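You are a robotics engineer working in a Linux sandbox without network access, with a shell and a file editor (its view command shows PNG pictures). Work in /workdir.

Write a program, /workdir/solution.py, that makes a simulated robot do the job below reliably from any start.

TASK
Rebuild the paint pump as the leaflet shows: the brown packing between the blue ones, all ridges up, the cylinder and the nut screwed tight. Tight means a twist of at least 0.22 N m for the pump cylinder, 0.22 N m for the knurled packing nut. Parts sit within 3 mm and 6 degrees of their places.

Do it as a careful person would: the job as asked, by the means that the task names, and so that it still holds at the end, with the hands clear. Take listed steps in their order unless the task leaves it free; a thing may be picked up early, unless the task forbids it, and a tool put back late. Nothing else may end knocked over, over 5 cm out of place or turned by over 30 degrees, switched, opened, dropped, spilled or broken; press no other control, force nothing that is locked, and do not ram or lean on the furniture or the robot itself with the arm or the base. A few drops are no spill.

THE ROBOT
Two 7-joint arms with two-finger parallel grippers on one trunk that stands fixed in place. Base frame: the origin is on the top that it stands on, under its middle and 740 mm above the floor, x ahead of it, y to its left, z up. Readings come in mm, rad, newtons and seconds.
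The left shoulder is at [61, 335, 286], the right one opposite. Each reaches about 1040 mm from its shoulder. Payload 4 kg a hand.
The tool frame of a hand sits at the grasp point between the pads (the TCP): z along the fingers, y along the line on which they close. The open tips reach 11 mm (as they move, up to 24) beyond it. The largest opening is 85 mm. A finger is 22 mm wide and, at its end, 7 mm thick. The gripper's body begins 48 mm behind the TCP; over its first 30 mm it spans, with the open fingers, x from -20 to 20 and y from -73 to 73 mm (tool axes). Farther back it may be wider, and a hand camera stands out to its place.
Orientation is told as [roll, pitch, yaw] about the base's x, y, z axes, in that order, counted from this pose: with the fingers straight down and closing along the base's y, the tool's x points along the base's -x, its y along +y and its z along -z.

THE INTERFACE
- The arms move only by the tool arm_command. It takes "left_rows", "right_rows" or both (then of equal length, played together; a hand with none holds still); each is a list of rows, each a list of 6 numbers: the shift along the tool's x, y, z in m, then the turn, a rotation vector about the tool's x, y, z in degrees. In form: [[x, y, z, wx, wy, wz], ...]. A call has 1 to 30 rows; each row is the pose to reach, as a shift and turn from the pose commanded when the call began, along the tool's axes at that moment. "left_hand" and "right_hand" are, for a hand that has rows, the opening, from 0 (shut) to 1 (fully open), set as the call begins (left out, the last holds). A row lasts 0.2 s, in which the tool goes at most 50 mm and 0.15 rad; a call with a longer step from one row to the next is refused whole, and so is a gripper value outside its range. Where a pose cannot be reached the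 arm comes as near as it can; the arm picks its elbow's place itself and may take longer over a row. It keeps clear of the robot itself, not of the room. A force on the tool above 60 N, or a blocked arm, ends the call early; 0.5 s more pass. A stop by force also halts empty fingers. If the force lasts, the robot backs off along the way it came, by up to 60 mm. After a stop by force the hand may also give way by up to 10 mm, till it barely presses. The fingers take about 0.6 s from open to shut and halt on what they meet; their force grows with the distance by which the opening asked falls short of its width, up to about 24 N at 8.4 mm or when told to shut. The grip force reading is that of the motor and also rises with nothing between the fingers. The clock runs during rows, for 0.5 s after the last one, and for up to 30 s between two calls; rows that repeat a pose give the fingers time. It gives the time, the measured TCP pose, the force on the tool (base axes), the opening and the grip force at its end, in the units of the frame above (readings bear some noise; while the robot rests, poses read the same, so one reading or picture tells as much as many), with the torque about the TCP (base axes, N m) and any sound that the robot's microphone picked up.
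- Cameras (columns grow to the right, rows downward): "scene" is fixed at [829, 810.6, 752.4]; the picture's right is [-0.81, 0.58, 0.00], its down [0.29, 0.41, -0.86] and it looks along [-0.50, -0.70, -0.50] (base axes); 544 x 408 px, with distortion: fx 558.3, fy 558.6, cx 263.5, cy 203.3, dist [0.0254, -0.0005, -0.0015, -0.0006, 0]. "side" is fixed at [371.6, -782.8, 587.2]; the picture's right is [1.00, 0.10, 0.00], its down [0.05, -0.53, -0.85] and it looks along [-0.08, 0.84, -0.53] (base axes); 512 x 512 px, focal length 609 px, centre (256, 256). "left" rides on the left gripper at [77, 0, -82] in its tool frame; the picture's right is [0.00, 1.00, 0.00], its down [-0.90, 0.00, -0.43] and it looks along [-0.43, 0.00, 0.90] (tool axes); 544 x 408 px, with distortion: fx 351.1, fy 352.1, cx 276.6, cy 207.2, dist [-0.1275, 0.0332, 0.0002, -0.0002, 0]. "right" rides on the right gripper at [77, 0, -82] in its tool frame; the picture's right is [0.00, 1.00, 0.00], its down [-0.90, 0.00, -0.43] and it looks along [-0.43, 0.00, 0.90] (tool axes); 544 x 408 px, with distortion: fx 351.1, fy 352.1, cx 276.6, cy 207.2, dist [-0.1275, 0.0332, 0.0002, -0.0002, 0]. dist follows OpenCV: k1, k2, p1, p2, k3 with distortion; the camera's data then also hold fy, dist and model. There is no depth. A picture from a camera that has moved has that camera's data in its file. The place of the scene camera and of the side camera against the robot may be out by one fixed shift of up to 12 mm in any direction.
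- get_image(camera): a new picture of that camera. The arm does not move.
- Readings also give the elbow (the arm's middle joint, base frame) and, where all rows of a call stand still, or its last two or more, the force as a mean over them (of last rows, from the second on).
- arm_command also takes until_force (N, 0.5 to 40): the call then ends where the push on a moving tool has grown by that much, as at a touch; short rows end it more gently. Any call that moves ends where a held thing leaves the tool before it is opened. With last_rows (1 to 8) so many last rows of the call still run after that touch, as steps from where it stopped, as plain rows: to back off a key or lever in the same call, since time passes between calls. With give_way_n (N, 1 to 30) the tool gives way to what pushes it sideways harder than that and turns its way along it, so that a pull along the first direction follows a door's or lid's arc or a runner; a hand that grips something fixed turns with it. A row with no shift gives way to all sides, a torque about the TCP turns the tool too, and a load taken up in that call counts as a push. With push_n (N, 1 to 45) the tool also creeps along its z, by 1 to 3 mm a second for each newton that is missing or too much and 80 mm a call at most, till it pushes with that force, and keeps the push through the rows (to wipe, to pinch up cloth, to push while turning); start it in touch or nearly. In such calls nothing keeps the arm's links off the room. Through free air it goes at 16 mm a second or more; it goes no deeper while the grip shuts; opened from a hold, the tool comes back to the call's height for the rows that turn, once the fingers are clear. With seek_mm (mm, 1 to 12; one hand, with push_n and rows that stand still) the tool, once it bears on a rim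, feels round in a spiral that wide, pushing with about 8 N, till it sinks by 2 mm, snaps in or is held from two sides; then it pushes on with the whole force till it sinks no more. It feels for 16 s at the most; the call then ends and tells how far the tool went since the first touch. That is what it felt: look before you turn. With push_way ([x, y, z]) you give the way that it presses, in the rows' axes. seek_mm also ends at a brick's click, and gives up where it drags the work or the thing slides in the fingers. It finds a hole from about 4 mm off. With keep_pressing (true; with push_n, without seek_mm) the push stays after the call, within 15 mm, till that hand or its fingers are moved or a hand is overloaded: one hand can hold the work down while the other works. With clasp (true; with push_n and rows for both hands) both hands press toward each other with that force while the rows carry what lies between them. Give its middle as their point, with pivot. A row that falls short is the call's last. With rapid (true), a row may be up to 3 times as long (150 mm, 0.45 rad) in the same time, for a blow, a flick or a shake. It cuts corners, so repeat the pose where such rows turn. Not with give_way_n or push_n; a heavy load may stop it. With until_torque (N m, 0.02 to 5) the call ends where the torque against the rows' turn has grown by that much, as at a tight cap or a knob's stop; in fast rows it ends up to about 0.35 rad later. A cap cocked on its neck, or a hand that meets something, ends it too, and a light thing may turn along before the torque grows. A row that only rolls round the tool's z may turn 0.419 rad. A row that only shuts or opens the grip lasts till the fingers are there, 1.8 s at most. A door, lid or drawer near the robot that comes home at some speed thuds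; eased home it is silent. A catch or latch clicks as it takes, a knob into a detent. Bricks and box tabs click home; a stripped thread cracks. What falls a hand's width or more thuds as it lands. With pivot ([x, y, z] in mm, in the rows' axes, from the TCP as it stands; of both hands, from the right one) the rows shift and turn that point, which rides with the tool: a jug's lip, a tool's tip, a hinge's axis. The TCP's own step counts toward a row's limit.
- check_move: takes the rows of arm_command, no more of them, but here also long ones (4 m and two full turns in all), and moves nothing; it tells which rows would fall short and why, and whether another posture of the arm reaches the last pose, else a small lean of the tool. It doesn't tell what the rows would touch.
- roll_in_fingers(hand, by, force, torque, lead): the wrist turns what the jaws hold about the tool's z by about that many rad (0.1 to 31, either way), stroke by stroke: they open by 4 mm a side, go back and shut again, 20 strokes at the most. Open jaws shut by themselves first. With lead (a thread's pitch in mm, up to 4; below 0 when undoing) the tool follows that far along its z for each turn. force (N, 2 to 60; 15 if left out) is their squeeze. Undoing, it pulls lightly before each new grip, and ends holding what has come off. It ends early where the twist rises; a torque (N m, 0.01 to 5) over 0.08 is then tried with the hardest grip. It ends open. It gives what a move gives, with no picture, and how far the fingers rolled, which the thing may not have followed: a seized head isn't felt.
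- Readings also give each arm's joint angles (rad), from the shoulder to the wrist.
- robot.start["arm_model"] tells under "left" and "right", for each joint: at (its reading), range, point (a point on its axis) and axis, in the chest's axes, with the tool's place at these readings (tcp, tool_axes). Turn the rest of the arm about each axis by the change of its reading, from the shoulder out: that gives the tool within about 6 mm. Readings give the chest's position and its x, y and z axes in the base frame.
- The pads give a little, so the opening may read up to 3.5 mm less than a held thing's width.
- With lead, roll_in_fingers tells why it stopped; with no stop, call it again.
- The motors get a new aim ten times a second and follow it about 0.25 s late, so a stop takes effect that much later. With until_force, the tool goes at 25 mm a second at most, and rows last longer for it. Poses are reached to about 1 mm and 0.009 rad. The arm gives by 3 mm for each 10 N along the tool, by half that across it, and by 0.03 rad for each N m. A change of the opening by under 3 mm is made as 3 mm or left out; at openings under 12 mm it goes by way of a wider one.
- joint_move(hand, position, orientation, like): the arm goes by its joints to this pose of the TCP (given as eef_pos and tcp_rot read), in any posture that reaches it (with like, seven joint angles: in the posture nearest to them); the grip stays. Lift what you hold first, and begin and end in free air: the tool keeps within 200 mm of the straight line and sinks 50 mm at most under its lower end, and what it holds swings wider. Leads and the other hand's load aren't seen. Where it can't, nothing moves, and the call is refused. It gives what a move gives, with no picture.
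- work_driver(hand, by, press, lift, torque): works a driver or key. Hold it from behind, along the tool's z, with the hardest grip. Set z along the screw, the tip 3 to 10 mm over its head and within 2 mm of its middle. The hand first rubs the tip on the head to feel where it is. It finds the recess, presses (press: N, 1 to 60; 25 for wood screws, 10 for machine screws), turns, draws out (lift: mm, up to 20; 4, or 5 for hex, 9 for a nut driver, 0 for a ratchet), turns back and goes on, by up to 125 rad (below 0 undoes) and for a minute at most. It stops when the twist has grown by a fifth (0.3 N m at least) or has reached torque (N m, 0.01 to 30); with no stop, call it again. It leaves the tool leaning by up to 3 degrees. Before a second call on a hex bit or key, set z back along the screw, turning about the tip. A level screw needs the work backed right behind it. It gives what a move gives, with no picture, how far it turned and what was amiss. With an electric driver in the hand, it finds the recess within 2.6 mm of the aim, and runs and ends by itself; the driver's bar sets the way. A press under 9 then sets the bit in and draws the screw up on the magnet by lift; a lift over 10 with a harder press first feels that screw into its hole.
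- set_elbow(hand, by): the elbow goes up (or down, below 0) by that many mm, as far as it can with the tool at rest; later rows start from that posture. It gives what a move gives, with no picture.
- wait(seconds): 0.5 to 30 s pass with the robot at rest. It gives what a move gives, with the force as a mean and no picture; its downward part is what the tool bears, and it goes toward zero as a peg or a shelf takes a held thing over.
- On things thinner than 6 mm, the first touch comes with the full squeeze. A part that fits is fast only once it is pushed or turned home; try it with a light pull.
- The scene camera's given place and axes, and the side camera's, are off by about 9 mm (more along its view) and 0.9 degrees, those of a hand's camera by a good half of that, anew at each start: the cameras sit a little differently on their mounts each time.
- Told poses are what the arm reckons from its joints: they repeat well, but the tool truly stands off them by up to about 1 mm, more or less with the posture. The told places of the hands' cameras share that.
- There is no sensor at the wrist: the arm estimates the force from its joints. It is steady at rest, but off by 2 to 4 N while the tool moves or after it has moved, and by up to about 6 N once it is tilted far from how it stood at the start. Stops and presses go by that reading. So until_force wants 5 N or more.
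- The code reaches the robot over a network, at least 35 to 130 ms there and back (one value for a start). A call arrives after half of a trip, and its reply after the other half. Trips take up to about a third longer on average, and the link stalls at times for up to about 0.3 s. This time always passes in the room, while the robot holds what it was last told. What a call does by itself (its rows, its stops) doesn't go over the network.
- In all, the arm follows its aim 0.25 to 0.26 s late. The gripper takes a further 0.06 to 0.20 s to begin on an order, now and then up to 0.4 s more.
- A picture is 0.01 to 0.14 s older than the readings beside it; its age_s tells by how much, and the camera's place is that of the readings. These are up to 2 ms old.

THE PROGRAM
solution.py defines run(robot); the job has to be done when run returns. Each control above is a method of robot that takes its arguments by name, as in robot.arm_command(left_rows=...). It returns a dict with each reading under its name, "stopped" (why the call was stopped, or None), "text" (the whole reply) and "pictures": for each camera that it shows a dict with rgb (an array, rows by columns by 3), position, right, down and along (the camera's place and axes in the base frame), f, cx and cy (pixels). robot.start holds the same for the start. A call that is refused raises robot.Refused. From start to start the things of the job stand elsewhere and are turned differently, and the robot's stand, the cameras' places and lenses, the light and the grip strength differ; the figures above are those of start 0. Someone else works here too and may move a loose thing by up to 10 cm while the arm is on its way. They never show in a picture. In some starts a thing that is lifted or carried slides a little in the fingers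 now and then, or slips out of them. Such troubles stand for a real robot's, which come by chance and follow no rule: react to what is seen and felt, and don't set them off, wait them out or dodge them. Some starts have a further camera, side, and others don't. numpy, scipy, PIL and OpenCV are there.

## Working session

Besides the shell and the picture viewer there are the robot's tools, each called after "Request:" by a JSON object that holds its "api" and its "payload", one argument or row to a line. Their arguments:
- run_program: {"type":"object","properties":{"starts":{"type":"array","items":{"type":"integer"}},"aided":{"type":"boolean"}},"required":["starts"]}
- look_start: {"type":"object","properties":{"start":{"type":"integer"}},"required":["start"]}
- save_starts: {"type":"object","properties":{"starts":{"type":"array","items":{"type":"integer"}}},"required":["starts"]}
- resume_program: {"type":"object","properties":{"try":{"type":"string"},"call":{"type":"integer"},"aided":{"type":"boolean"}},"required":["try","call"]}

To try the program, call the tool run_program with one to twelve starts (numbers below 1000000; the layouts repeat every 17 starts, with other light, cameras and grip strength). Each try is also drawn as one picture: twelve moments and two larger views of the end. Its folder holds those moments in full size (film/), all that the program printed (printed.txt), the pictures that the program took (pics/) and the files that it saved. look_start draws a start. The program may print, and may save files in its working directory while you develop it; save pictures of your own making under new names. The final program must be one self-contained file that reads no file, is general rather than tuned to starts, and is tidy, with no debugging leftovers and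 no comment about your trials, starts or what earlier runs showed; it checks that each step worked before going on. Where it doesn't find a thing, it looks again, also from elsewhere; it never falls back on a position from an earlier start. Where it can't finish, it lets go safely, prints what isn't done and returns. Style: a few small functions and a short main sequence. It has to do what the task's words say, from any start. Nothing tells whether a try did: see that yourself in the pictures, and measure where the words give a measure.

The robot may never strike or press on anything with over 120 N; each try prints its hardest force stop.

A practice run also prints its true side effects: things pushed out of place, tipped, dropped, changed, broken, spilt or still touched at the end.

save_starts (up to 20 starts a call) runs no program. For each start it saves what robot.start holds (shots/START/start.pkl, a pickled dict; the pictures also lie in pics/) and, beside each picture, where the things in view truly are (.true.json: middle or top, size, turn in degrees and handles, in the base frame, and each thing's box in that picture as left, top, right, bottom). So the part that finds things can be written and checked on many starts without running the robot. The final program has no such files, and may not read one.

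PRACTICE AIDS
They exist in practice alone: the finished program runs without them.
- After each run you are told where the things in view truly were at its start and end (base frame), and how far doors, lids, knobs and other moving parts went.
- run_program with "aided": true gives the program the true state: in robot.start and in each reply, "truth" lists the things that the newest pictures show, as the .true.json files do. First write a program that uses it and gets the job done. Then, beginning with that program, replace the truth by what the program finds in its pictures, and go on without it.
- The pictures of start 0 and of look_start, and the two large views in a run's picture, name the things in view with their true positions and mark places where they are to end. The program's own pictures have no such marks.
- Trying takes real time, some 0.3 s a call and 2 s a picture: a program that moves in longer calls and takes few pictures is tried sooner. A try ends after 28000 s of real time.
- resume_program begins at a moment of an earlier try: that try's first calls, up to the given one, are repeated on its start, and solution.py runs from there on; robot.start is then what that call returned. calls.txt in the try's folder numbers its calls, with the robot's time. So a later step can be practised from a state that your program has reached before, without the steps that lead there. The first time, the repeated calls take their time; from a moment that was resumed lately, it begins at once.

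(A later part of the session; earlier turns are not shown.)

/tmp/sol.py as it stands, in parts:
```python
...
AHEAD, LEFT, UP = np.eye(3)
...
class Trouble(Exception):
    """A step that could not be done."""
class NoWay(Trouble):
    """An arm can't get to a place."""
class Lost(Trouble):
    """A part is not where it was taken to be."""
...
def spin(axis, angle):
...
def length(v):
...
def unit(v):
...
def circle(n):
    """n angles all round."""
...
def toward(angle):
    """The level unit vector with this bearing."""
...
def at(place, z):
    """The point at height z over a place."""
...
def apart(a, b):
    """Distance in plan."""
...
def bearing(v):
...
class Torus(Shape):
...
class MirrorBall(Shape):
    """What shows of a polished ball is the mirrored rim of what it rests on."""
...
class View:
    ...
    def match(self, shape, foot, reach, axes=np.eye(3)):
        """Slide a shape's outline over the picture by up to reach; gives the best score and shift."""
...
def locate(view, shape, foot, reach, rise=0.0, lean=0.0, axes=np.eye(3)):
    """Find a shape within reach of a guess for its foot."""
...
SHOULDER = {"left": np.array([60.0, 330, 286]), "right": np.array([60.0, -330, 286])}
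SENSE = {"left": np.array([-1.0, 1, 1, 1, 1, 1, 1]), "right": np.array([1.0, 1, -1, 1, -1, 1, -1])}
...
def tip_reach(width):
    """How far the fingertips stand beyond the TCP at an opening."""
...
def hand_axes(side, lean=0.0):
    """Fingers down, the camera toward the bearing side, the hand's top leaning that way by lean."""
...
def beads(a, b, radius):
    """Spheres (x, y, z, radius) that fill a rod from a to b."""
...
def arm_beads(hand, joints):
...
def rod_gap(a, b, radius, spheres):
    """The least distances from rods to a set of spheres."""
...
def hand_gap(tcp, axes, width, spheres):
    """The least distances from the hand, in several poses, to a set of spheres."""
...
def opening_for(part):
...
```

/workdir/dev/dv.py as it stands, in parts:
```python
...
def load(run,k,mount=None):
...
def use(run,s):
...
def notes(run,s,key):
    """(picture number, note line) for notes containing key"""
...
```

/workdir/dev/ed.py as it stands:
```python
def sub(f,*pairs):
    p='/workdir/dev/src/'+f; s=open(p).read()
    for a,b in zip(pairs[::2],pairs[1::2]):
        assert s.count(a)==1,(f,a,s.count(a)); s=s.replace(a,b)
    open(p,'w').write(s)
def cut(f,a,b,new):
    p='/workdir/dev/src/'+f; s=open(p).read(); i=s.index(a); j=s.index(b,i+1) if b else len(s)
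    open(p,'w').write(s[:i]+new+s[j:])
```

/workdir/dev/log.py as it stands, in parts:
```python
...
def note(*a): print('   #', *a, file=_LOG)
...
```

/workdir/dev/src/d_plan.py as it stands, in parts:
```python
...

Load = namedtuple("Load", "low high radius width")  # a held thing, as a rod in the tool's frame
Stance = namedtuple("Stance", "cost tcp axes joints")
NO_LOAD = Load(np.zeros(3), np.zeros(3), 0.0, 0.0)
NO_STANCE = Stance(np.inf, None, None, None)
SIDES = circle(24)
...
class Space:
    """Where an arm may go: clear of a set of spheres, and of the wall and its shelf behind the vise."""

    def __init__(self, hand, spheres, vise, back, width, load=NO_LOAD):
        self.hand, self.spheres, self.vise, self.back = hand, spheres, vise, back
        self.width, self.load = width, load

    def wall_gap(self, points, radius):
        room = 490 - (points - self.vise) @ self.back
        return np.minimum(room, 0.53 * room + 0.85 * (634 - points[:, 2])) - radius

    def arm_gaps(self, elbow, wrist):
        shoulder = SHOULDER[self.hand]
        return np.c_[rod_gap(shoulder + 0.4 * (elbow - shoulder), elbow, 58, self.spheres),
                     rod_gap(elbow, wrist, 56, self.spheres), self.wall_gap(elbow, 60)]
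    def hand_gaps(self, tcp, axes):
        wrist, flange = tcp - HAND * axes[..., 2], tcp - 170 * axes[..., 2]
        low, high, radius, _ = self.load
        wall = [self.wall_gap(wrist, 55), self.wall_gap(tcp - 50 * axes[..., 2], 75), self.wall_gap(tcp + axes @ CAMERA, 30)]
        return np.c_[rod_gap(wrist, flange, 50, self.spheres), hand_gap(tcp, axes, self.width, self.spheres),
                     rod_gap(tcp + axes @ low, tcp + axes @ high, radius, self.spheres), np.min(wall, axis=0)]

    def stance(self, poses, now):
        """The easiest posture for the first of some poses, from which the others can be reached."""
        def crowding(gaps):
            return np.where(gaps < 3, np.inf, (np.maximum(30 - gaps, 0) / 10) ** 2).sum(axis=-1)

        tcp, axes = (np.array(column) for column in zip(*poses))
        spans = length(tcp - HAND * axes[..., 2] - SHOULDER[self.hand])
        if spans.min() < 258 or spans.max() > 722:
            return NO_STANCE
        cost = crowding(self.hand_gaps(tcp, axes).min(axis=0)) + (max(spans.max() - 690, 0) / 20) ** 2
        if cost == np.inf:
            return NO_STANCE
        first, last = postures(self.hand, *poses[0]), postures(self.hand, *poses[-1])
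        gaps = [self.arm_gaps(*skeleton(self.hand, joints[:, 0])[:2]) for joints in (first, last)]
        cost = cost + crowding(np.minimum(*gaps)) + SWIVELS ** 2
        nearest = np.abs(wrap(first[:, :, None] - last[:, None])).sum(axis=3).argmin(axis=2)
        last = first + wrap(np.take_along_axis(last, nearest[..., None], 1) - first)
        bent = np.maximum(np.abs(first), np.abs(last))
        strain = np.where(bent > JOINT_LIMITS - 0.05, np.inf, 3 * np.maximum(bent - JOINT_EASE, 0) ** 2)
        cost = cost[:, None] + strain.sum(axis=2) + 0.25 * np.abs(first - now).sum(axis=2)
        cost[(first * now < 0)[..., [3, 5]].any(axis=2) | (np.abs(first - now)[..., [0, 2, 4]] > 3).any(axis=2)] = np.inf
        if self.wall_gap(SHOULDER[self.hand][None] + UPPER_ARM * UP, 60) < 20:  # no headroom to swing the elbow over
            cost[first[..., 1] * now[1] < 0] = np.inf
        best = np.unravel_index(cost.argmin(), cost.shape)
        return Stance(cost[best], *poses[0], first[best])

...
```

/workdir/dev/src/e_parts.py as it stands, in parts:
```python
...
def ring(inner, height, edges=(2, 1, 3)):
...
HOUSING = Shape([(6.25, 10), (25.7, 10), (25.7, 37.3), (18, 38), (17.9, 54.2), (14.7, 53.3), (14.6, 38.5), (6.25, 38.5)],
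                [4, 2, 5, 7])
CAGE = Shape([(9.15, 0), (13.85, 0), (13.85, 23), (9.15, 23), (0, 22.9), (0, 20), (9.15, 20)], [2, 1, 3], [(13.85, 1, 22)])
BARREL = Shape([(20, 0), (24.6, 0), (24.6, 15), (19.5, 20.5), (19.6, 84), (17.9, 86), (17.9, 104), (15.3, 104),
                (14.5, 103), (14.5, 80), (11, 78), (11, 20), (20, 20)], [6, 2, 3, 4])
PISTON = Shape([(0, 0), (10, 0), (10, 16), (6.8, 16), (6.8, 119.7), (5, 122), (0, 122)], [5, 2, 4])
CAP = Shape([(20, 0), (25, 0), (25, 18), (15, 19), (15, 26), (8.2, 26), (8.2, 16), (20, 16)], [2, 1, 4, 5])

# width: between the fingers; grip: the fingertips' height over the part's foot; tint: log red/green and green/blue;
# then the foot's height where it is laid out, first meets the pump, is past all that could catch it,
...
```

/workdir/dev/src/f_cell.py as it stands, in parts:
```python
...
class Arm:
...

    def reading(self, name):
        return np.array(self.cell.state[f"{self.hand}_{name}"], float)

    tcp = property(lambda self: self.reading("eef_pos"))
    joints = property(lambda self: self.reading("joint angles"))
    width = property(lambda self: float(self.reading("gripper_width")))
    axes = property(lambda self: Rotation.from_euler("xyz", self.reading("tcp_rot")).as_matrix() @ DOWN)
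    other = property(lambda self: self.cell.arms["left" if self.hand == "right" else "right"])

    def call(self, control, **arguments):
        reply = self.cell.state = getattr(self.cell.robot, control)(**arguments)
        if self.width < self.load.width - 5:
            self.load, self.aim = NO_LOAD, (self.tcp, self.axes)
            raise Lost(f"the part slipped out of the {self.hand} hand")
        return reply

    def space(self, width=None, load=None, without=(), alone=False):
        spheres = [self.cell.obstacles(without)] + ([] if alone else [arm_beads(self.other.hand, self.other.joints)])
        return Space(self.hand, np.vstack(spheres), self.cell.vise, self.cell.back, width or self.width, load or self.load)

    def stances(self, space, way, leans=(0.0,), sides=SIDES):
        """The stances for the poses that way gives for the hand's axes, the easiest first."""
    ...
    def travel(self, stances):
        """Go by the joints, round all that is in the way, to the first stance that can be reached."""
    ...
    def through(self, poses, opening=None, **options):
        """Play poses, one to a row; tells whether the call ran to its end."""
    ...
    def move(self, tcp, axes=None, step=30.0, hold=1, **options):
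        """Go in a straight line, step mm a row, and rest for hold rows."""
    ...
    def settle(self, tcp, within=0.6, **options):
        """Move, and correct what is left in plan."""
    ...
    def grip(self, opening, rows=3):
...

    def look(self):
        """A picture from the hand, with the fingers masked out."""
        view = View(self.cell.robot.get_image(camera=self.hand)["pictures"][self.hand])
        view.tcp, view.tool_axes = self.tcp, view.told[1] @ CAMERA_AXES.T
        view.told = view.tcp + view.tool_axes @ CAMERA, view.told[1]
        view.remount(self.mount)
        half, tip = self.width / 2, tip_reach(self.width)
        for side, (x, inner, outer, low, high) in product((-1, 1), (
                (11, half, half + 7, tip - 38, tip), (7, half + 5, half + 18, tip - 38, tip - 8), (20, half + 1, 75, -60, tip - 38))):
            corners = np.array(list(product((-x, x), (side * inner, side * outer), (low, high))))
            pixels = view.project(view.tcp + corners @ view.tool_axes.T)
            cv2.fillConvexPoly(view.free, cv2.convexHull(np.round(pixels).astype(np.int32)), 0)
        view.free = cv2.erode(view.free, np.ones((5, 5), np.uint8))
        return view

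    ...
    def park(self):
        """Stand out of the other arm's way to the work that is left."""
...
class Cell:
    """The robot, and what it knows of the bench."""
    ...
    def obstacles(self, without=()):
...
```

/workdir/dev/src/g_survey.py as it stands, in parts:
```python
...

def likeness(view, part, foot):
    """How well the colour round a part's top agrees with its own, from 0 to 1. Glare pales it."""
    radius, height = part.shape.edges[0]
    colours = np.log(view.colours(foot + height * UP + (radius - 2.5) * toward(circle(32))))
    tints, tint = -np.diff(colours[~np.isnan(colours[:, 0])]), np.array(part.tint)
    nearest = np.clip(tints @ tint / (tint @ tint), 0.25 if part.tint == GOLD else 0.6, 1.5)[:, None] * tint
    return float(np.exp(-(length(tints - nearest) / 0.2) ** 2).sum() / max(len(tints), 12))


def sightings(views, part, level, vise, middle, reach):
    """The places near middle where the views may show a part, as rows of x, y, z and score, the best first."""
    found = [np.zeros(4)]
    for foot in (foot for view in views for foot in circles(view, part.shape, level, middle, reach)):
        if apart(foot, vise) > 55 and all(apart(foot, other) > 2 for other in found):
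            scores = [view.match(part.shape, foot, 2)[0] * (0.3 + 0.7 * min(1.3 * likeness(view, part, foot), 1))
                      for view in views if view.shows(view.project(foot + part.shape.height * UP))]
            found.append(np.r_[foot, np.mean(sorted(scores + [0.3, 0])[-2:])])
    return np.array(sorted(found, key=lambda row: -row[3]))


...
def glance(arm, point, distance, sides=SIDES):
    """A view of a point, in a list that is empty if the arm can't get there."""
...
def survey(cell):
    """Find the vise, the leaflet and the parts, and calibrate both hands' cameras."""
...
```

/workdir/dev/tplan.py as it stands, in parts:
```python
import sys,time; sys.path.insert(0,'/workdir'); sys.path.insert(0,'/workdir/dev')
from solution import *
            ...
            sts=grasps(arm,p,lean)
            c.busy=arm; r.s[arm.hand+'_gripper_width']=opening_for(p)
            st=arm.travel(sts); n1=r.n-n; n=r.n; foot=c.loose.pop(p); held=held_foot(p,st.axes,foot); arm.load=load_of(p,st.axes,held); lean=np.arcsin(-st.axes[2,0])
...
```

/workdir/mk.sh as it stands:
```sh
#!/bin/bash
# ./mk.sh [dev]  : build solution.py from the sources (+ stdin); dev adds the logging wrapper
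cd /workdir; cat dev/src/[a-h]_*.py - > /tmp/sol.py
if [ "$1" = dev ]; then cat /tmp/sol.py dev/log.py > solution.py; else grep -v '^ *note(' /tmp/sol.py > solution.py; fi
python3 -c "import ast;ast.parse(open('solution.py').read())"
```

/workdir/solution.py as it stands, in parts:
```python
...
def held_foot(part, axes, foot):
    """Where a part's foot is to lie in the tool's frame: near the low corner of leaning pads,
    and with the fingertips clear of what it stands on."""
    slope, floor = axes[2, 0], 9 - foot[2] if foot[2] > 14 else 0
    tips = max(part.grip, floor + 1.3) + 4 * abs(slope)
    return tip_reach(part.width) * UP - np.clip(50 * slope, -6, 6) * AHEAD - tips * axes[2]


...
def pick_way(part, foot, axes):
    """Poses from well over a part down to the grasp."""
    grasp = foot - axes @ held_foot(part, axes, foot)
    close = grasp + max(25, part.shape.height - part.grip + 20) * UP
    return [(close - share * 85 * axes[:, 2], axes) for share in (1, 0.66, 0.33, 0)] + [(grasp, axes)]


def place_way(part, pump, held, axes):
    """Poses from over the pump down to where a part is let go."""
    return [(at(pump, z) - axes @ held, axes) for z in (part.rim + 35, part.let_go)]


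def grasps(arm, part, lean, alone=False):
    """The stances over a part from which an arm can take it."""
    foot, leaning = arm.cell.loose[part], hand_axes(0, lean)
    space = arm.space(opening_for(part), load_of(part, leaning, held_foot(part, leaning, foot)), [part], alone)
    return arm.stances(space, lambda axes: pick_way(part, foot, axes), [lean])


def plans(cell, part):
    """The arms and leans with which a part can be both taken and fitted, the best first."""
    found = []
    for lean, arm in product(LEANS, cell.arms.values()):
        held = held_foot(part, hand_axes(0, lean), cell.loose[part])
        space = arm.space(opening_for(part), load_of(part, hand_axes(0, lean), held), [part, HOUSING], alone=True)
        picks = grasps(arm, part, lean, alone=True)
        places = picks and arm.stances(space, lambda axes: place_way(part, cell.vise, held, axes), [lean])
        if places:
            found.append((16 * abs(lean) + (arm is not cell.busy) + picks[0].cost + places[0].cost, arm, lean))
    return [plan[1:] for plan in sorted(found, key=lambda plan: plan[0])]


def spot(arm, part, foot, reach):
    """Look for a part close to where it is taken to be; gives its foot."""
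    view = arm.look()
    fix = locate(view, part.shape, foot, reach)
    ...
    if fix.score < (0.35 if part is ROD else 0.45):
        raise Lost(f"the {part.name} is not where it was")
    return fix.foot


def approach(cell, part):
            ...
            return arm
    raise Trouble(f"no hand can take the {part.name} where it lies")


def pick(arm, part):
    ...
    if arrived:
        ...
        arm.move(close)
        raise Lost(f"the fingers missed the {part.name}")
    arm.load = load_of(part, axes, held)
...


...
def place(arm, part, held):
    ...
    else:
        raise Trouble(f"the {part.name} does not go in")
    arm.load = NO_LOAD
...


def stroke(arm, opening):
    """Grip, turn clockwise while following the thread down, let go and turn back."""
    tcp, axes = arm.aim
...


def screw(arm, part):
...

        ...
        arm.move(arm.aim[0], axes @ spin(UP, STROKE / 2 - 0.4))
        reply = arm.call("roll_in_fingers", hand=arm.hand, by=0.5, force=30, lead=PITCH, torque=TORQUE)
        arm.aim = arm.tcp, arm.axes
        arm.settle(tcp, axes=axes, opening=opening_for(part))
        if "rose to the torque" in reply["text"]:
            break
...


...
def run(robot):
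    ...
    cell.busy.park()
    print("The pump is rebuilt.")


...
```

View /tmp/m.png

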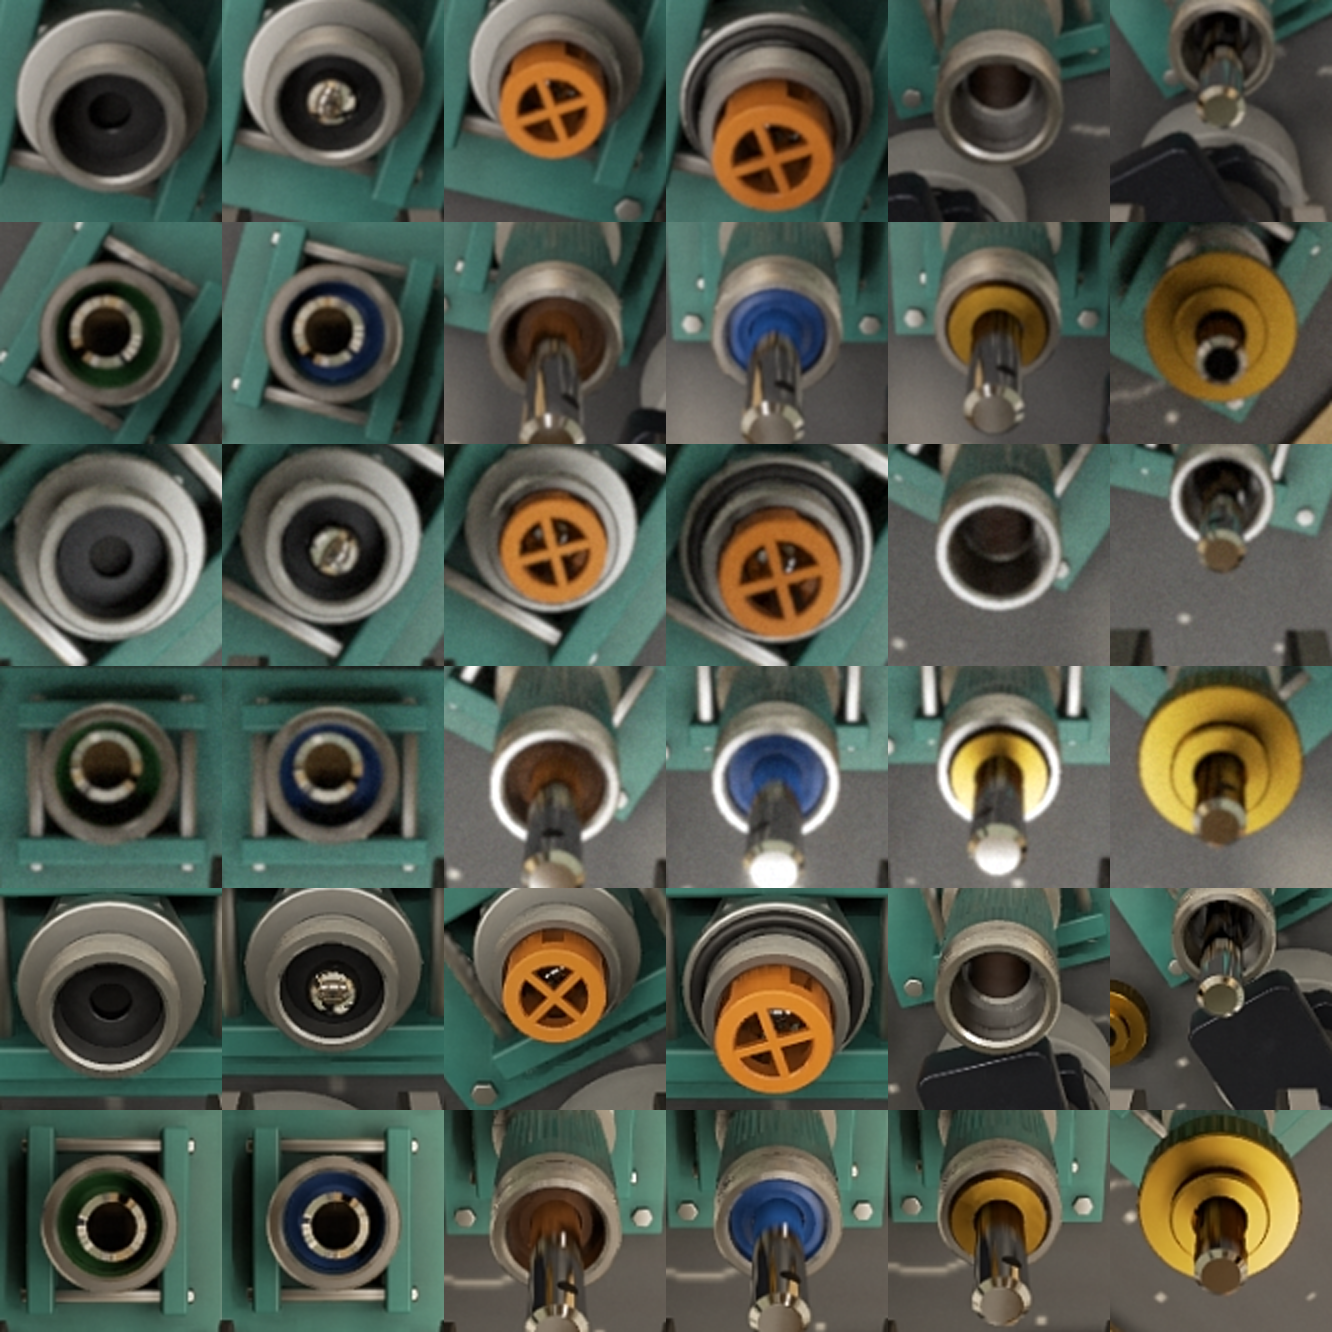

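```bash
cd /workdir && cp -r dev/src dev/old/src_026 && cat > dev/src/h_job.py <<'EOF'


# ---------------------------------------------------------------- picking and placing

LEANS = (0.0, -0.12, 0.12, -0.24, 0.24, 0.36, -0.36)
FEELING = np.vstack([np.zeros((2, 3)), 1.1 * toward(circle(6)), 2.2 * toward(circle(8))])  # offsets to try


def held_foot(part, axes, foot):
    """Where a part's foot is to lie in the tool's frame: near the low corner of leaning pads,
    and with the fingertips clear of what it stands on."""
    slope, floor = axes[2, 0], BOARD_TOP - foot[2] if foot[2] > BOARD_TOP + 5 else 0
    tips = max(part.grip, floor + 1.3) + 4 * abs(slope)
    return tip_reach(part.width) * UP - np.clip(50 * slope, -6, 6) * AHEAD - tips * axes[2]


def load_of(part, axes, held):
    radius, height = part.shape.radius, part.shape.height
    inset = min(0.6 * radius, height / 2)
    return Load(held, held + (inset - part.slack) * axes[2], held + (height - inset) * axes[2], radius, part.width)


def pick_way(part, foot, held, axes):
    """Poses from well over a part down to the grasp."""
    grasp = foot - axes @ held
    close = grasp + (part.slack + 20) * UP
    return [(close - share * 85 * axes[:, 2], axes) for share in (1, 0.66, 0.33, 0)] + [(grasp, axes)]


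def place_way(part, pump, held, axes):
    """Poses from over the pump down to where a part is let go."""
    return [(at(pump, z) - axes @ held, axes) for z in (part.rim + part.slack + 25, part.let_go)]


def grasps(arm, part, lean, alone=False):
    """The stances over a part from which an arm can take it."""
    foot, leaning = arm.cell.loose[part], hand_axes(0, lean)
    held = held_foot(part, leaning, foot)
    space = arm.space(part.opening, load_of(part, leaning, held), [part], alone)
    return arm.stances(space, lambda axes: pick_way(part, foot, held, axes), [lean])


def plans(cell, part):
    """The arms and leans with which a part can be both taken and fitted, the best first."""
    found = []
    for lean, arm in product(LEANS, cell.arms.values()):
        held = held_foot(part, hand_axes(0, lean), cell.loose[part])
        space = arm.space(part.opening, load_of(part, hand_axes(0, lean), held), [part, HOUSING], alone=True)
        picks = grasps(arm, part, lean, alone=True)
        places = picks and arm.stances(space, lambda axes: place_way(part, cell.vise, held, axes), [lean])
        if places:
            found.append((16 * abs(lean) + (arm is not cell.busy) + picks[0].cost + places[0].cost, arm, lean))
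    return [plan[1:] for plan in sorted(found, key=lambda plan: plan[0])]


def spot(arm, part, reach):
    """Find a part close to where it is taken to be; gives the way down to it."""
    view, axes = arm.look(), arm.aim[1]
    fix = locate(view, part.shape, arm.cell.loose[part], reach)
    note('spot', part.name, fix.foot, (fix.foot - arm.cell.loose[part]).round(1), round(fix.score, 2), round(likeness(view, part, fix.foot), 2))
    if fix.score < (0.35 if part is ROD else 0.45):
        raise Lost(f"the {part.name} is not where it was")
    arm.cell.loose[part] = fix.foot
    return [tcp for tcp, _ in pick_way(part, fix.foot, held_foot(part, axes, fix.foot), axes)]


def pick(arm, part):
    """From a stance over a part, take it and lift it."""
    arm.move(spot(arm, part, 12)[-2])
    hover, *_, close, grasp = spot(arm, part, 3)
    if not arm.settle(grasp, step=5, until_force=9):
        raise Lost(f"the fingers met something over the {part.name}")
    held = (arm.cell.loose[part] - arm.tcp) @ arm.axes * [1, 0, 1]
    arm.grip(0, rows=4)
    if abs(arm.width + 0.5 - part.width) > 2.5:
        raise Lost(f"the fingers missed the {part.name}")
    arm.load = load_of(part, arm.aim[1], held)
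    arm.move(close, step=6, hold=0)
    arm.move(hover)


def check_hold(arm, part):
    """See whether the held part has slid. The picture leaves its distance in doubt; things mostly slide down."""
    if part is BALL:
        return
    view, (radius, height) = arm.look(), part.shape.edges[0]
    foot = view.tcp + view.tool_axes @ arm.load.foot
    fix = locate(view, part.shape, foot - (part.slack / 2 - 2) * UP, 4, rise=part.slack / 2 + 2, lean=0.02)
    top = fix.foot + height * fix.axes[:, 2]
    slide, ray, along = top - height * UP - foot, unit(top - view.eye), np.cross(view.tool_axes[:, 1], UP)
    slide -= np.clip(slide @ along / (ray @ along), -55 / radius, 55 / radius) * ray
    note('inhand', part.name, arm.load.foot, slide @ view.tool_axes, np.degrees(fix.axes[:2, 2]).round(1), round(fix.score, 2))
    if fix.score < 0.35:
        raise NoWay(f"the {part.name} sits askew in the fingers")
    if length(slide) > 2.5:
        held = arm.load.foot + slide @ view.tool_axes * [1, 0, 1]
        arm.load = load_of(part, arm.aim[1], held)._replace(width=arm.load.width)


def place(arm, part):
    """Carry the held part to the pump and lower it, feeling for the way in."""
    def over(place, z):
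        return at(place, z) - arm.aim[1] @ arm.load.foot

    check_hold(arm, part)
    space = arm.space(part.opening, without=[HOUSING])
    arm.travel(arm.stances(space, lambda axes: place_way(part, arm.pump, arm.load.foot, axes), [arm.lean]))
    for offset in FEELING:
        if not offset.any():
            arm.move(place_way(part, arm.pump, arm.load.foot, arm.aim[1])[0][0])
            check_hold(arm, part)
        if arm.settle(over(arm.pump + offset, part.rim + 3), step=5, until_force=9):
            arm.move(arm.aim[0] - (part.rim + 3 - part.let_go) * UP, step=2.5, until_force=6)
        foot = arm.tcp + arm.axes @ arm.load.foot
        note('lowered', part.name, foot - at(arm.pump, 0), offset)
        if foot[2] < part.past:
            return
        arm.move(over(foot, max(part.rim, foot[2]) + 3), step=10, hold=0)
    arm.move(over(arm.pump, part.rim + part.slack + 25))
    raise NoWay(f"the {part.name} does not go in")


def put_back(arm, part, foot):
    """Set the held part down where it came from, or else below the hand."""
    with suppress(NoWay):
        space = arm.space(part.opening)
        axes = arm.travel(arm.stances(space, lambda axes: pick_way(part, foot, arm.load.foot, axes), [arm.lean])).axes
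        arm.settle(pick_way(part, foot, arm.load.foot, axes)[-2][0])
    arm.move(at(arm.aim[0], -(arm.axes @ arm.load.foot)[2] - 3), step=4, until_force=6)


def transfer(arm, part, lean):
    """Take a part to the pump. However that ends, the hand is left empty and the part's last place is noted."""
    cell, origin = arm.cell, None
    arm.other.park()
    cell.busy = arm
    arm.grip(part.opening)
    arm.travel(grasps(arm, part, lean))
    try:
        pick(arm, part)
        origin = cell.loose.pop(part)
        place(arm, part)
    except NoWay:
        if arm.load is not NO_LOAD:
            put_back(arm, part, cell.loose.pop(part, origin))
        raise
    finally:
        foot = arm.tcp + arm.axes @ arm.load.foot
        cell.loose.setdefault(part, at(foot, part.laid if origin is not None and apart(foot, origin) < 5 else 0))
        arm.withdraw(part.width + 9)


def seated(arm, part, level):
    """Whether a part is seen to sit in the pump at a height; in doubt it is looked at from other sides."""
    foot, sides = at(arm.pump, level), SIDES
    for _ in range(3):
        for view in glance(arm, foot + part.shape.height * UP, 190 if part.rim < 100 and part is not CYLINDER else 210, sides):
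            shape = SEAT_HOLE if part is SEAT else part.shape
            note('inspect', part.name, locate(view, shape, foot, 3).foot - foot, round(view.match(shape, foot, 1)[0], 2), round(likeness(view, part, foot), 2))
            if view.match(shape, foot, 1)[0] >= part.clear and (part.tint == STEEL or likeness(view, part, foot) > 0.2):
                return True
            sides = sides[np.cos(sides - bearing(view.tool_axes[:, 0])) < 0.7]
    return False


def fit(cell, part):
    """Bring a part into the pump. Where a plan fails the next is tried; a part that is gone is looked for."""
    level, failed = part.home + THREAD_TRAVEL * (part in STROKES), 0
    for _ in range(10):
        choices = plans(cell, part)
        if not choices:
            raise Trouble(f"no hand can take the {part.name} where it lies")
        arm, lean = choices[failed % len(choices)]
        try:
            transfer(arm, part, lean)
        except NoWay as trouble:
            print(f"Trying another way: {trouble}.")
            failed += 1
            continue
        except Lost as trouble:
            print(f"Looking again: {trouble}.")
        if apart(cell.loose[part], cell.vise) < 45:
            cell.top = max(cell.top, level + part.shape.height)
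            if seated(arm, part, level):
                del cell.loose[part]
                return
        search(arm, part)
    raise Trouble(f"the {part.name} can't be brought into the pump")


# ---------------------------------------------------------------- screwing

STROKES = {CYLINDER: 9, NUT: 7}  # to run them down their threads
STROKE, THREAD_TRAVEL, PITCH, TORQUE = 2.8, 6.3, 2, 0.28


def stroke(arm, opening):
    """Grip, turn clockwise while following the thread down, let go and turn back."""
    tcp, axes = arm.aim
    turns = [axes @ spin(UP, angle) for angle in np.linspace(0, STROKE, 8)]
    arm.through([(tcp, axes)] * 3 + [(tcp - UP, a) for a in turns + turns[-1:]], 0)
    arm.through([(tcp - UP, turns[-1])] * 2 + [(tcp, a) for a in turns[::-1]], opening)


def screw(arm, part):
    """Run a part down its thread and tighten it; tells whether the twist reached TORQUE."""
    def way(axes):
        return [(tcp + 70 * UP, axes)] + [(tcp, axes @ spin(UP, angle)) for angle in np.linspace(0, STROKE, 8)]

    tcp = at(arm.pump, part.home + part.grip + tip_reach(part.width))
    arm.grip(part.opening)
    axes = arm.travel(arm.stances(arm.space(without=[HOUSING]), way)).axes
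    try:
        for strokes in (STROKES[part], 2, 2, 4):
            arm.settle(tcp, axes=axes, step=20, opening=part.opening)
            for _ in range(strokes):
                stroke(arm, part.opening)
            arm.move(arm.aim[0], axes @ spin(UP, STROKE / 2 - 0.4))
            reply = arm.call("roll_in_fingers", hand=arm.hand, by=0.5, force=30, lead=PITCH, torque=TORQUE)
            arm.aim = arm.tcp, arm.axes
            if "rose to the torque" in reply["text"]:
                return True
        return False
    finally:
        arm.withdraw(part.opening)


def tighten(cell, part):
    for arm in (cell.busy, cell.busy.other):
        with suppress(NoWay):
            arm.other.park()
            cell.busy = arm
            if screw(arm, part) and seated(arm, part, part.home):
                return
    raise Trouble(f"the {part.name} is not both down and tight")


def run(robot):
    cell, done = Cell(robot), 0
    try:
        survey(cell)
        for done, part in enumerate(PARTS):
            fit(cell, part)
            if part in STROKES:
                tighten(cell, part)
        print("The pump is rebuilt.")
    except (Trouble, robot.Refused) as trouble:
        print(f"Stopped: {trouble}. Not done: {', '.join(part.name for part in PARTS[done:])}.")
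    for arm in cell.arms.values():
        arm.park()
EOF
cat > /tmp/e.py <<'EOF'
import sys; sys.path.insert(0,'/workdir/dev')
from ed import *
cut('e_parts.py', "# width: between", None, '''SEAT_HOLE = ring(5.3, 5.7, [3])
STEEL, BLACK, COBALT, GOLD = (0.06, 0.12), None, (-0.35, -0.42), (0.27, 1.0)  # log of red/green and of green/blue


class Part(namedtuple("Part", "name shape width grip tint clear laid rim past let_go home")):
    """width: between the fingers; grip: the fingertips' height over its foot; clear: the least score of its
    outline in the pump. The rest are heights of its foot: where it is laid out, first meets the pump,
    is past all that could catch it, is let go, and belongs."""

    opening = property(lambda self: self.width + 13)
    slack = property(lambda self: self.shape.height - self.grip)  # how far it can slide before it falls


SEAT = Part("valve seat", ring(5.3, 5.7, (2, 1)), 27.5, 2.5, STEEL, 0.55, 19, 54, 53.6, 50, 38)
BALL = Part("valve ball", MirrorBall(8), 16, 4.5, STEEL, 0.7, 18, 54, 53, 51, 41)
GUIDE = Part("ball guide", CAGE, 27.5, 14, (0.5, 0.9), 0.6, 9, 57, 48, 44, 44)
SEAL = Part("black seal", Torus(23.6, 4), 47, 0, BLACK, 0.55, 19, 67, 43, 39, 38)
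CYLINDER = Part("pump cylinder", BARREL, 39, 68, STEEL, 0.62, 0, 67, 52.5, 47, 42)
ROD = Part("piston rod", PISTON, 13.6, 95, STEEL, 0.3, 9, 146, 77, 72, 72)
GREEN = Part("green gland", ring(7.4, 4), 27.5, -2, (-0.5, 0.58), 0, 19, 194, 185, 153, 124.5)
BLUE = Part("lower blue packing", ring(7.4, 3.6), 27.5, -2, COBALT, 0, 19, 194, 185, 153, 129)
BROWN = Part("brown packing", ring(7.4, 3.6), 27.5, -2, (0.44, 0.52), 0, 19, 194, 185, 153, 133.5)
TOP_BLUE = Part("upper blue packing", ring(7.4, 3.6), 27.5, -2, COBALT, 0, 19, 194, 185, 153, 138)
BRASS = Part("brass gland", ring(7.4, 7), 27.5, -1, GOLD, 0.4, 19, 194, 185, 153, 142.5)
NUT = Part("packing nut", CAP, 50, 7, GOLD, 0.55, 0, 194, 147, 140, 137)
PARTS = [SEAT, BALL, GUIDE, SEAL, CYLINDER, ROD, GREEN, BLUE, BROWN, TOP_BLUE, BRASS, NUT]

# The pegs and sockets of the two boards.
BOARDS = [{SEAT: (70, 0), BALL: (0, 0), GUIDE: (-70, 0), SEAL: (45, 68), ROD: (-45, 70)},
          {GREEN: (65, 0), BLUE: (-65, 70), BROWN: (0, 0), TOP_BLUE: (0, 70), BRASS: (65, 70)}]
BOARD_TOP = 9
''')
sub('e_parts.py', "[2, 1, 4, 5])\n\nSEAT_HOLE", "[2, 1, 4, 5])\nSEAT_HOLE")
sub('d_plan.py', 'Load = namedtuple("Load", "low high radius width")  # a held thing, as a rod in the tool\'s frame',
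 'Load = namedtuple("Load", "foot low high radius width")  # a held thing and a rod that holds it, in the tool\'s frame',
 "NO_LOAD = Load(np.zeros(3), np.zeros(3), 0.0, 0.0)", "NO_LOAD = Load(*np.zeros((3, 3)), 0.0, 0.0)",
 "low, high, radius, _ = self.load", "_, low, high, radius, _ = self.load",
 "(np.abs(first - now)[..., [0, 2, 4]] > 3).any(axis=2)] = np.inf\n", "(np.abs(first - now)[..., [2, 4]] > 3).any(axis=2)] = np.inf\n        cost[np.abs((first * SENSE[self.hand])[..., [0, 2]].sum(axis=2)) > 3] = np.inf  # wound round its own back\n")
sub('f_cell.py', '''        if self.width < self.load.width - 5:
            self.load, self.aim = NO_LOAD, (self.tcp, self.axes)
            raise Lost(f"the part slipped out of the {self.hand} hand")
        return reply
''', '''        if self.width < self.load.width - 5:
            self.cell.state = self.cell.robot.wait(seconds=0.6)
            self.load = self.load._replace(width=self.width)
            if self.width < 2.5:
                self.load, self.aim = NO_LOAD, (self.tcp, self.axes)
                raise Lost(f"the part slipped out of the {self.hand} hand")
        return reply
''', '''        spheres = [self.cell.obstacles(without)] + ([] if alone else [arm_beads(self.other.hand, self.other.joints)])
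''', '''        shoulder = SHOULDER[self.other.hand]
        spheres = [self.cell.obstacles(without), beads(at(shoulder, 0), shoulder, 70)]
        spheres += [] if alone else [arm_beads(self.other.hand, self.other.joints) + [0, 0, 0, 14]]
''', '''    other = property(''', '''    lean = property(lambda self: -np.arcsin(self.aim[1][2, 0]))
    other = property(''', '''    def look(self):''', '''    def withdraw(self, opening):
        """Open the fingers and draw them back."""
        self.load = NO_LOAD
        with suppress(NoWay):
            self.grip(opening)
            self.move(self.aim[0] - 85 * self.aim[1][:, 2], step=20)

    def look(self):''')
cut('g_survey.py', "def likeness", "\n\ndef sightings", '''def likeness(view, part, foot):
    """How well the colour round a part's top agrees with its own, from 0 to 1. Glare pales it."""
    radius, height = part.shape.edges[0]
    colours, inside = (np.log(view.colours(foot + height * UP + r * toward(circle(32)))) for r in (radius - 2.5, radius - 7))
    if part.tint is BLACK:
        return float(((inside - colours).mean(axis=1) > 0.35).sum() / max((~np.isnan(colours[:, 0])).sum(), 12))
    tints, tint = -np.diff(colours[~np.isnan(colours[:, 0])]), np.array(part.tint)
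    nearest = np.clip(tints @ tint / (tint @ tint), 0.25 if part.tint == GOLD else 0.6, 1.5)[:, None] * tint
    return float(np.exp(-(length(tints - nearest) / 0.2) ** 2).sum() / max(len(tints), 12))
''')
open('/workdir/dev/src/g_survey.py','a').write('''

def search(arm, part):
    """Look for a part on the pegs, the boards and the bench, farther and farther from where it was last."""
    cell, views = arm.cell, []
    middle, others = cell.loose[part], [foot for other, foot in cell.loose.items() if other is not part]
    for spread, distance, count in ((60, 270, 3), (200, 340, 5), (380, 400, 8)):
        for side in circle(count):
            views += glance(arm, at(middle + spread * toward(side), 20 + part.shape.height / 2), distance)
            if len(views) > 2:
                rows = [row for level in {0, BOARD_TOP, part.laid} for row in sightings(views, part, level, cell.vise, middle, spread + 90)]
                best = max((row for row in rows if all(apart(row, foot) > 10 for foot in others)), key=lambda row: row[3])
                note('search', part.name, best)
                if best[3] > (0.4 if part is ROD else 0.55):
                    cell.loose[part] = best[:3]
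                    return
    raise Trouble(f"the {part.name} is not to be found")
''')
s=open('/workdir/dev/tplan.py').read()
s=s.replace("opening_for(p)","p.opening")
open('/workdir/dev/tplan.py','w').write(s)
EOF
python3 /tmp/e.py && ./mk.sh </dev/null && cat > /tmp/t.py <<'EOF'
import sys; sys.path.insert(0,'/workdir/dev')
from dv import *
import dv,re,time
def pumps(run,s):
    out={}
    for n,l in notes(run,s,'calibrated'): out[l.split()[1]]=np.array(re.findall(r'\[([^\]]*)\]',l)[2].split(),float)
    return out
for run,s in [(26,s) for s in (0,3,7,9,10,11,12,13)]+[(25,5)]:
    dv.use(run,s); pm=pumps(run,s); o=[]
    for key in ('inspect ball guide','inspect black'):
        for n,l in notes(run,s,key): v=load(run,n); o.append(round(likeness(v,SEAL,at(pm[v.hand],38)),2))
    for n,l in notes(run,s,'spot black'):
        v=load(run,n); f=np.array(re.findall(r'\[([^\]]*)\]',l)[0].split(),float); o.append(round(likeness(v,SEAL,f),2))
    if len(o)>1: o.append([round(likeness(load(run,k,v.mounts),SEAL,f),2) for k in range(1,7)])
    n=notes(run,s,'calibrated')[0][0]; v=load(run,n,load(run,n+8).mounts); o+=['seat-',round(v.match(SEAT_HOLE,at(pm[v.hand],38),1)[0],2)]
    for n,l in notes(run,s,'inspect valve seat'): v=load(run,n); o.append(round(v.match(SEAT_HOLE,at(pm[v.hand],38),1)[0],2))
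    print(s,o)
EOF
python3 /tmp/t.py; (OMP_NUM_THREADS=1 timeout 500 python3 dev/tplan.py 10 0 1 2 6 8 12 13 14 > /tmp/a.txt 2>&1 &  OMP_NUM_THREADS=1 timeout 500 python3 dev/tplan.py 3 4 5 7 9 11 15 16 > /tmp/b.txt 2>&1; wait); cat /tmp/a.txt /tmp/b.txt | grep -v 'time\|lean -0.00 pick [0-3].* n[12] place [012].* n[12]'
```

```text
0 [0.16, 0.66, 1.0, 1.0, [0.69, 1.0, 0.0, 0.84, 0.0, 0.0], 'seat-', 0.47, 0.79]
3 ['seat-', 0.65, 0.86]
7 ['seat-', 0.62, 0.84]
9 [0.03, 0.59, 1.0, 1.0, [1.0, 1.0, 0.0, 0.0, 1.0, 0.0], 'seat-', 0.71, 0.82]
10 [0.09, 0.66, 1.0, 1.0, [0.0, 0.0, 1.0, 1.0, 0.0, 1.0], 'seat-', 0.62, 0.83]
11 ['seat-', 0.83, 0.81]
12 [0.09, 0.62, 1.0, 1.0, [1.0, 0.0, 1.0, 1.0, 0.0, 0.5], 'seat-', 0.48, 0.85]
13 [0.03, 0.62, 1.0, 1.0, [0.97, 1.0, 0.0, 1.0, 0.0, 0.0], 'seat-', 0.66, 0.81]
5 [0.0, 1.0, 1.0, 1.0, [0.83, 1.0, 0.0, 0.95, 0.9, 0.0], 'seat-', 0.66, 0.94]
start 10 []
  ball guide l lean -0.24 pick 2.9 n1 place 1.4 n1 
  black seal l lean 0.24 pick 2.5 n1 place 0.5 n1 
  piston rod l lean 0.36 pick 2.7 n1 place 0.6 n1 
  reen gland l lean 0.12 pick 1.3 n1 place 0.5 n2 
  ue packing l lean 0.12 pick 0.4 n1 place 0.4 n2 
  acking nut r lean 0.36 pick 8.5 n1 place 0.3 n2 
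start 0 []
  rass gland l lean 0.12 pick 0.5 n1 place 0.5 n1 
start 1 []
  p cylinder l lean 0.24 pick 5.4 n1 place 3.7 n1 
  acking nut r lean 0.12 pick 6.4 n1 place 0.5 n2 
start 2 []
  acking nut r lean 0.12 pick 2.5 n1 place 0.4 n1 
start 6 []
  ue packing r lean 0.24 pick 1.8 n1 place 0.4 n1 
  rass gland r lean 0.24 pick 2.1 n1 place 0.6 n1 
start 8 []
  ball guide l lean -0.12 pick 4.4 n2 place 1.3 n2 
  piston rod l lean 0.36 pick 1.9 n1 place 0.5 n1 
  acking nut r lean 0.36 pick 1.1 n1 place 0.3 n1 
start 12 []
  ball guide l lean 0.24 pick 1.5 n1 place 1.3 n1 
  piston rod l lean 0.36 pick 4.3 n1 place 0.7 n1 
  acking nut r lean -0.00 pick 8.4 n1 place 0.3 n2 
start 13 []
  reen gland r lean -0.12 pick 1.4 n2 place 0.7 n1  park [-49. 797. 320.] n2
  rass gland r lean 0.24 pick 1.4 n1 place 0.6 n1 
  acking nut r lean 0.36 pick 3.9 n1 place 0.5 n2 
start 14 []
start 3 []
  valve seat l lean 0.36 pick 1.2 n1 place 0.8 n1 
  valve ball l lean 0.12 pick 2.5 n2 place 1.1 n2 
  ball guide r lean 0.36 pick 5.1 n3 place 0.5 n3  park [291. 172. 320.] n2
start 4 []
  ball guide l lean 0.12 pick 8.3 n2 place 1.3 n2 
start 5 []
  ball guide l lean -0.00 pick 7.8 n1 place 2.1 n1 
start 7 []
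  valve seat l lean 0.36 pick 1.2 n1 place 0.8 n1 
  valve ball l lean 0.12 pick 1.9 n2 place 1.2 n2 
  ball guide r lean 0.36 pick 4.2 n3 place 0.7 n3  park [291. 172. 320.] n2
start 9 []
start 11 []
  valve seat l lean 0.36 pick 3.8 n1 place 0.9 n1 
  ball guide l lean 0.12 pick 6.7 n2 place 1.4 n1 
start 15 []
  ball guide r lean 0.24 pick 1.0 n1 place 0.8 n1  park [358. 706. 320.] n2
  black seal l lean 0.12 pick 3.7 n2 place 0.6 n1  park [ -49. -797.  320.] n2
  piston rod r lean 0.36 pick 1.0 n1 place 0.7 n1  park [234. 777. 320.] n2
start 16 []
  ball guide r lean 0.12 pick 3.0 n1 place 0.9 n1  park [-49. 797. 320.] n2
  black seal l lean 0.24 pick 5.6 n3 place 0.6 n1  park [ -49. -797.  320.] n2
  piston rod l lean -0.24 pick 6.2 n2 place 0.7 n2 
  rass gland r lean 0.12 pick 1.6 n1 place 0.4 n1 
```

```bash
cd /workdir && cat > /tmp/e.py <<'EOF'
import sys; sys.path.insert(0,'/workdir/dev')
from ed import *
sub('f_cell.py', '''        spheres = [self.cell.obstacles(without), beads(at(shoulder, 0), shoulder, 70)]
        spheres += [] if alone else [arm_beads(self.other.hand, self.other.joints) + [0, 0, 0, 14]]
        return Space(self.hand, np.vstack(spheres), self.cell.vise,''', '''        mate = np.vstack([beads(at(shoulder, 0), shoulder, 54)] + ([] if alone else [arm_beads(self.other.hand, self.other.joints)]))
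        return Space(self.hand, self.cell.obstacles(without), mate, self.cell.vise,''')
sub('d_plan.py', '''    """Where an arm may go: clear of a set of spheres, and of the wall and its shelf behind the vise."""

    def __init__(self, hand, spheres, vise, back, width, load=NO_LOAD):
        self.hand, self.spheres, self.vise, self.back = hand, spheres, vise, back
        self.width, self.load = width, load
''', '''    """Where an arm may go: clear of things and of its mate, the other arm (both given as spheres),
    and of the wall and its shelf behind the vise."""

    def __init__(self, hand, things, mate, vise, back, width, load):
        self.hand, self.spheres, self.mate = hand, np.vstack([things, mate]), mate
        self.vise, self.back, self.width, self.load = vise, back, width, load
''', '''        return np.c_[rod_gap(wrist, flange, 50, self.spheres), hand_gap(tcp, axes, self.width, self.spheres),
''', '''        berth = rod_gap(tcp - 100 * axes[..., 2], tcp - 50 * axes[..., 2], 78, self.mate)  # which the robot insists on
        return np.c_[rod_gap(wrist, flange, 50, self.spheres), hand_gap(tcp, axes, self.width, self.spheres), 5 * berth,
''')
sub('h_job.py', "found.append((16 * abs(lean)", "found.append(((30 if part is SEAT else 16) * abs(lean)")
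EOF
python3 /tmp/e.py && ./mk.sh </dev/null; (OMP_NUM_THREADS=1 timeout 500 python3 dev/tplan.py 10 0 1 2 6 8 12 13 14 > /tmp/a.txt 2>&1 &  OMP_NUM_THREADS=1 timeout 500 python3 dev/tplan.py 3 4 5 7 9 11 15 16 > /tmp/b.txt 2>&1; wait); cat /tmp/a.txt /tmp/b.txt | grep -v 'time\|lean -0.00 pick [0-3].* n[12] place [012].* n[12]'
```

```text
start 10 []
  ball guide l lean -0.24 pick 2.9 n1 place 1.4 n1 
  black seal l lean 0.24 pick 2.0 n1 place 0.5 n1 
  piston rod l lean 0.24 pick 2.8 n1 place 0.7 n1 
  reen gland l lean 0.12 pick 1.3 n1 place 0.5 n2 
  ue packing l lean 0.12 pick 0.4 n1 place 0.4 n2 
  acking nut r lean 0.36 pick 8.4 n1 place 0.3 n2 
start 0 []
  rass gland l lean 0.12 pick 0.5 n1 place 0.5 n1 
start 1 []
  p cylinder l lean 0.36 pick 1.9 n1 place 2.8 n1 
  acking nut r lean 0.12 pick 6.4 n1 place 0.5 n2 
start 2 []
  acking nut r lean 0.12 pick 2.3 n1 place 0.4 n1 
start 6 []
  ue packing r lean 0.24 pick 1.4 n1 place 0.4 n1 
  rass gland r lean 0.24 pick 0.7 n1 place 0.6 n1 
start 8 []
  ball guide l lean -0.12 pick 4.4 n2 place 1.3 n1 
  piston rod l lean 0.36 pick 1.2 n1 place 0.5 n1 
  acking nut r lean 0.36 pick 1.1 n1 place 0.3 n1 
start 12 []
  ball guide l lean 0.24 pick 1.5 n1 place 1.3 n1 
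Traceback (most recent call last):
  File "/workdir/dev/tplan.py", line 35, in <module>
    arm,lean=plans(c,p)[0]; n=r.n; out=''
             ~~~~~~~~~~^^^
IndexError: list index out of range
start 3 []
  valve seat l lean 0.36 pick 1.2 n1 place 0.8 n1 
  valve ball l lean 0.12 pick 1.9 n2 place 1.1 n2 
  ball guide r lean 0.36 pick 5.1 n3 place 0.5 n3  park [291. 172. 320.] n2
start 4 []
  ball guide l lean 0.12 pick 8.3 n2 place 1.3 n2 
start 5 []
  ball guide l lean -0.00 pick 7.8 n1 place 2.1 n1 
start 7 []
  valve seat l lean 0.24 pick 2.4 n1 place 0.9 n1 
  valve ball l lean 0.12 pick 1.9 n1 place 1.2 n2 
  ball guide r lean 0.36 pick 4.2 n3 place 0.7 n3  park [291. 172. 320.] n2
start 9 []
start 11 []
Traceback (most recent call last):
  File "/workdir/dev/tplan.py", line 35, in <module>
    arm,lean=plans(c,p)[0]; n=r.n; out=''
             ~~~~~~~~~~^^^
IndexError: list index out of range
```

```bash
cd /workdir && ./mk.sh dev <<'EOF'

def run(robot):
    import re
    cell = Cell(robot); L, R = cell.arms['left'], cell.arms['right']
    cell.vise = np.array([116., -70, 0]); cell.back = -AHEAD; cell.loose = {ROD: np.array([187., -351, 9])}
    R.park(); note('R', R.joints)
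    L.travel(L.stances(L.space(), lambda a: [(np.array([280., -300, 250]), a)], sides=[0.0]))
    for w in (26, 60):
        L.grip(w)
        for side, lean in ((0, 0), (-1.57, 0), (1.57, 0), (0.7, 0), (0, 0.36), (0.7, 0.36), (1.57, 0.24)):
            out = []
            for z in (45, 125, 200, 260):
                tcp, axes = L.aim; a = hand_axes(side, lean)
                ps = [np.array([250., -330, z]), np.array([60., -330, z])]
                rows = [[*(p - tcp) @ axes / 1000, *Rotation.from_matrix(axes.T @ a).as_rotvec(degrees=True)] for p in ps]
                t = robot.r.check_move(left_rows=rows)['text']
                if not out and side == 0 and lean == 0: note(t[:700])
                m = re.findall(r'row (\d)[^;]*?: ([^;]*); short by ([\d.]+)', t)
                out.append([(a, b[-12:], c) for a, b, c in m])
            note(w, side, lean, out)
EOF
```

```text
(no output)
```

Request:
{"api": "run_program", "payload": {
  "starts": [10],
  "aided": true
}}

```text
start 10: the program ran to its end; ended at 25 s after 61 calls; force stops 0; side effects: none; picture: runs/027_start10/film.png
truly, at the start (base frame, mm): valve seat middle [236.0, -225.0, 22.0], turned 100.0 degrees; valve ball middle [248.0, -294.0, 26.0], turned 100.0 degrees; ball guide middle [261.0, -363.0, 21.0], turned 100.0 degrees; black seal middle [173.0, -262.0, 21.0], turned 100.0 degrees; piston rod middle [187.0, -351.0, 70.0], turned 100.0 degrees; green gland middle [233.0, 189.0, 22.0], turned 91.0 degrees; blue packing middle [166.0, 57.0, 21.0], turned 91.0 degrees; brown packing middle [234.0, 124.0, 21.0], turned 91.0 degrees; blue packing middle [164.0, 122.0, 21.0], turned 91.0 degrees; brass gland middle [163.0, 187.0, 23.0], turned 91.0 degrees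; pump cylinder middle [-10.0, -188.0, 52.0], turned 115.0 degrees; knurled packing nut middle [84.0, 42.0, 13.0], turned 94.0 degrees; valve parts board middle [214.0, -300.0, 15.0], turned 100.0 degrees
truly, at the end (base frame, mm): valve seat middle [236.0, -225.0, 22.0], turned 100.0 degrees; valve ball middle [248.0, -294.0, 26.0], turned 100.0 degrees; ball guide middle [261.0, -363.0, 21.0], turned 100.0 degrees; black seal middle [173.0, -262.0, 21.0], turned 100.0 degrees; piston rod middle [187.0, -351.0, 70.0], turned 100.0 degrees; green gland middle [233.0, 189.0, 22.0], turned 91.0 degrees; blue packing middle [166.0, 57.0, 21.0], turned 91.0 degrees; brown packing middle [234.0, 124.0, 21.0], turned 91.0 degrees; blue packing middle [164.0, 122.0, 21.0], turned 91.0 degrees; brass gland middle [163.0, 187.0, 23.0], turned 91.0 degrees; pump cylinder middle [-10.0, -188.0, 52.0], turned 115.0 degrees; knurled packing nut middle [84.0, 42.0, 13.0], turned 94.0 degrees; valve parts board middle [214.0, -300.0, 15.0], turned 100.0 degrees
```

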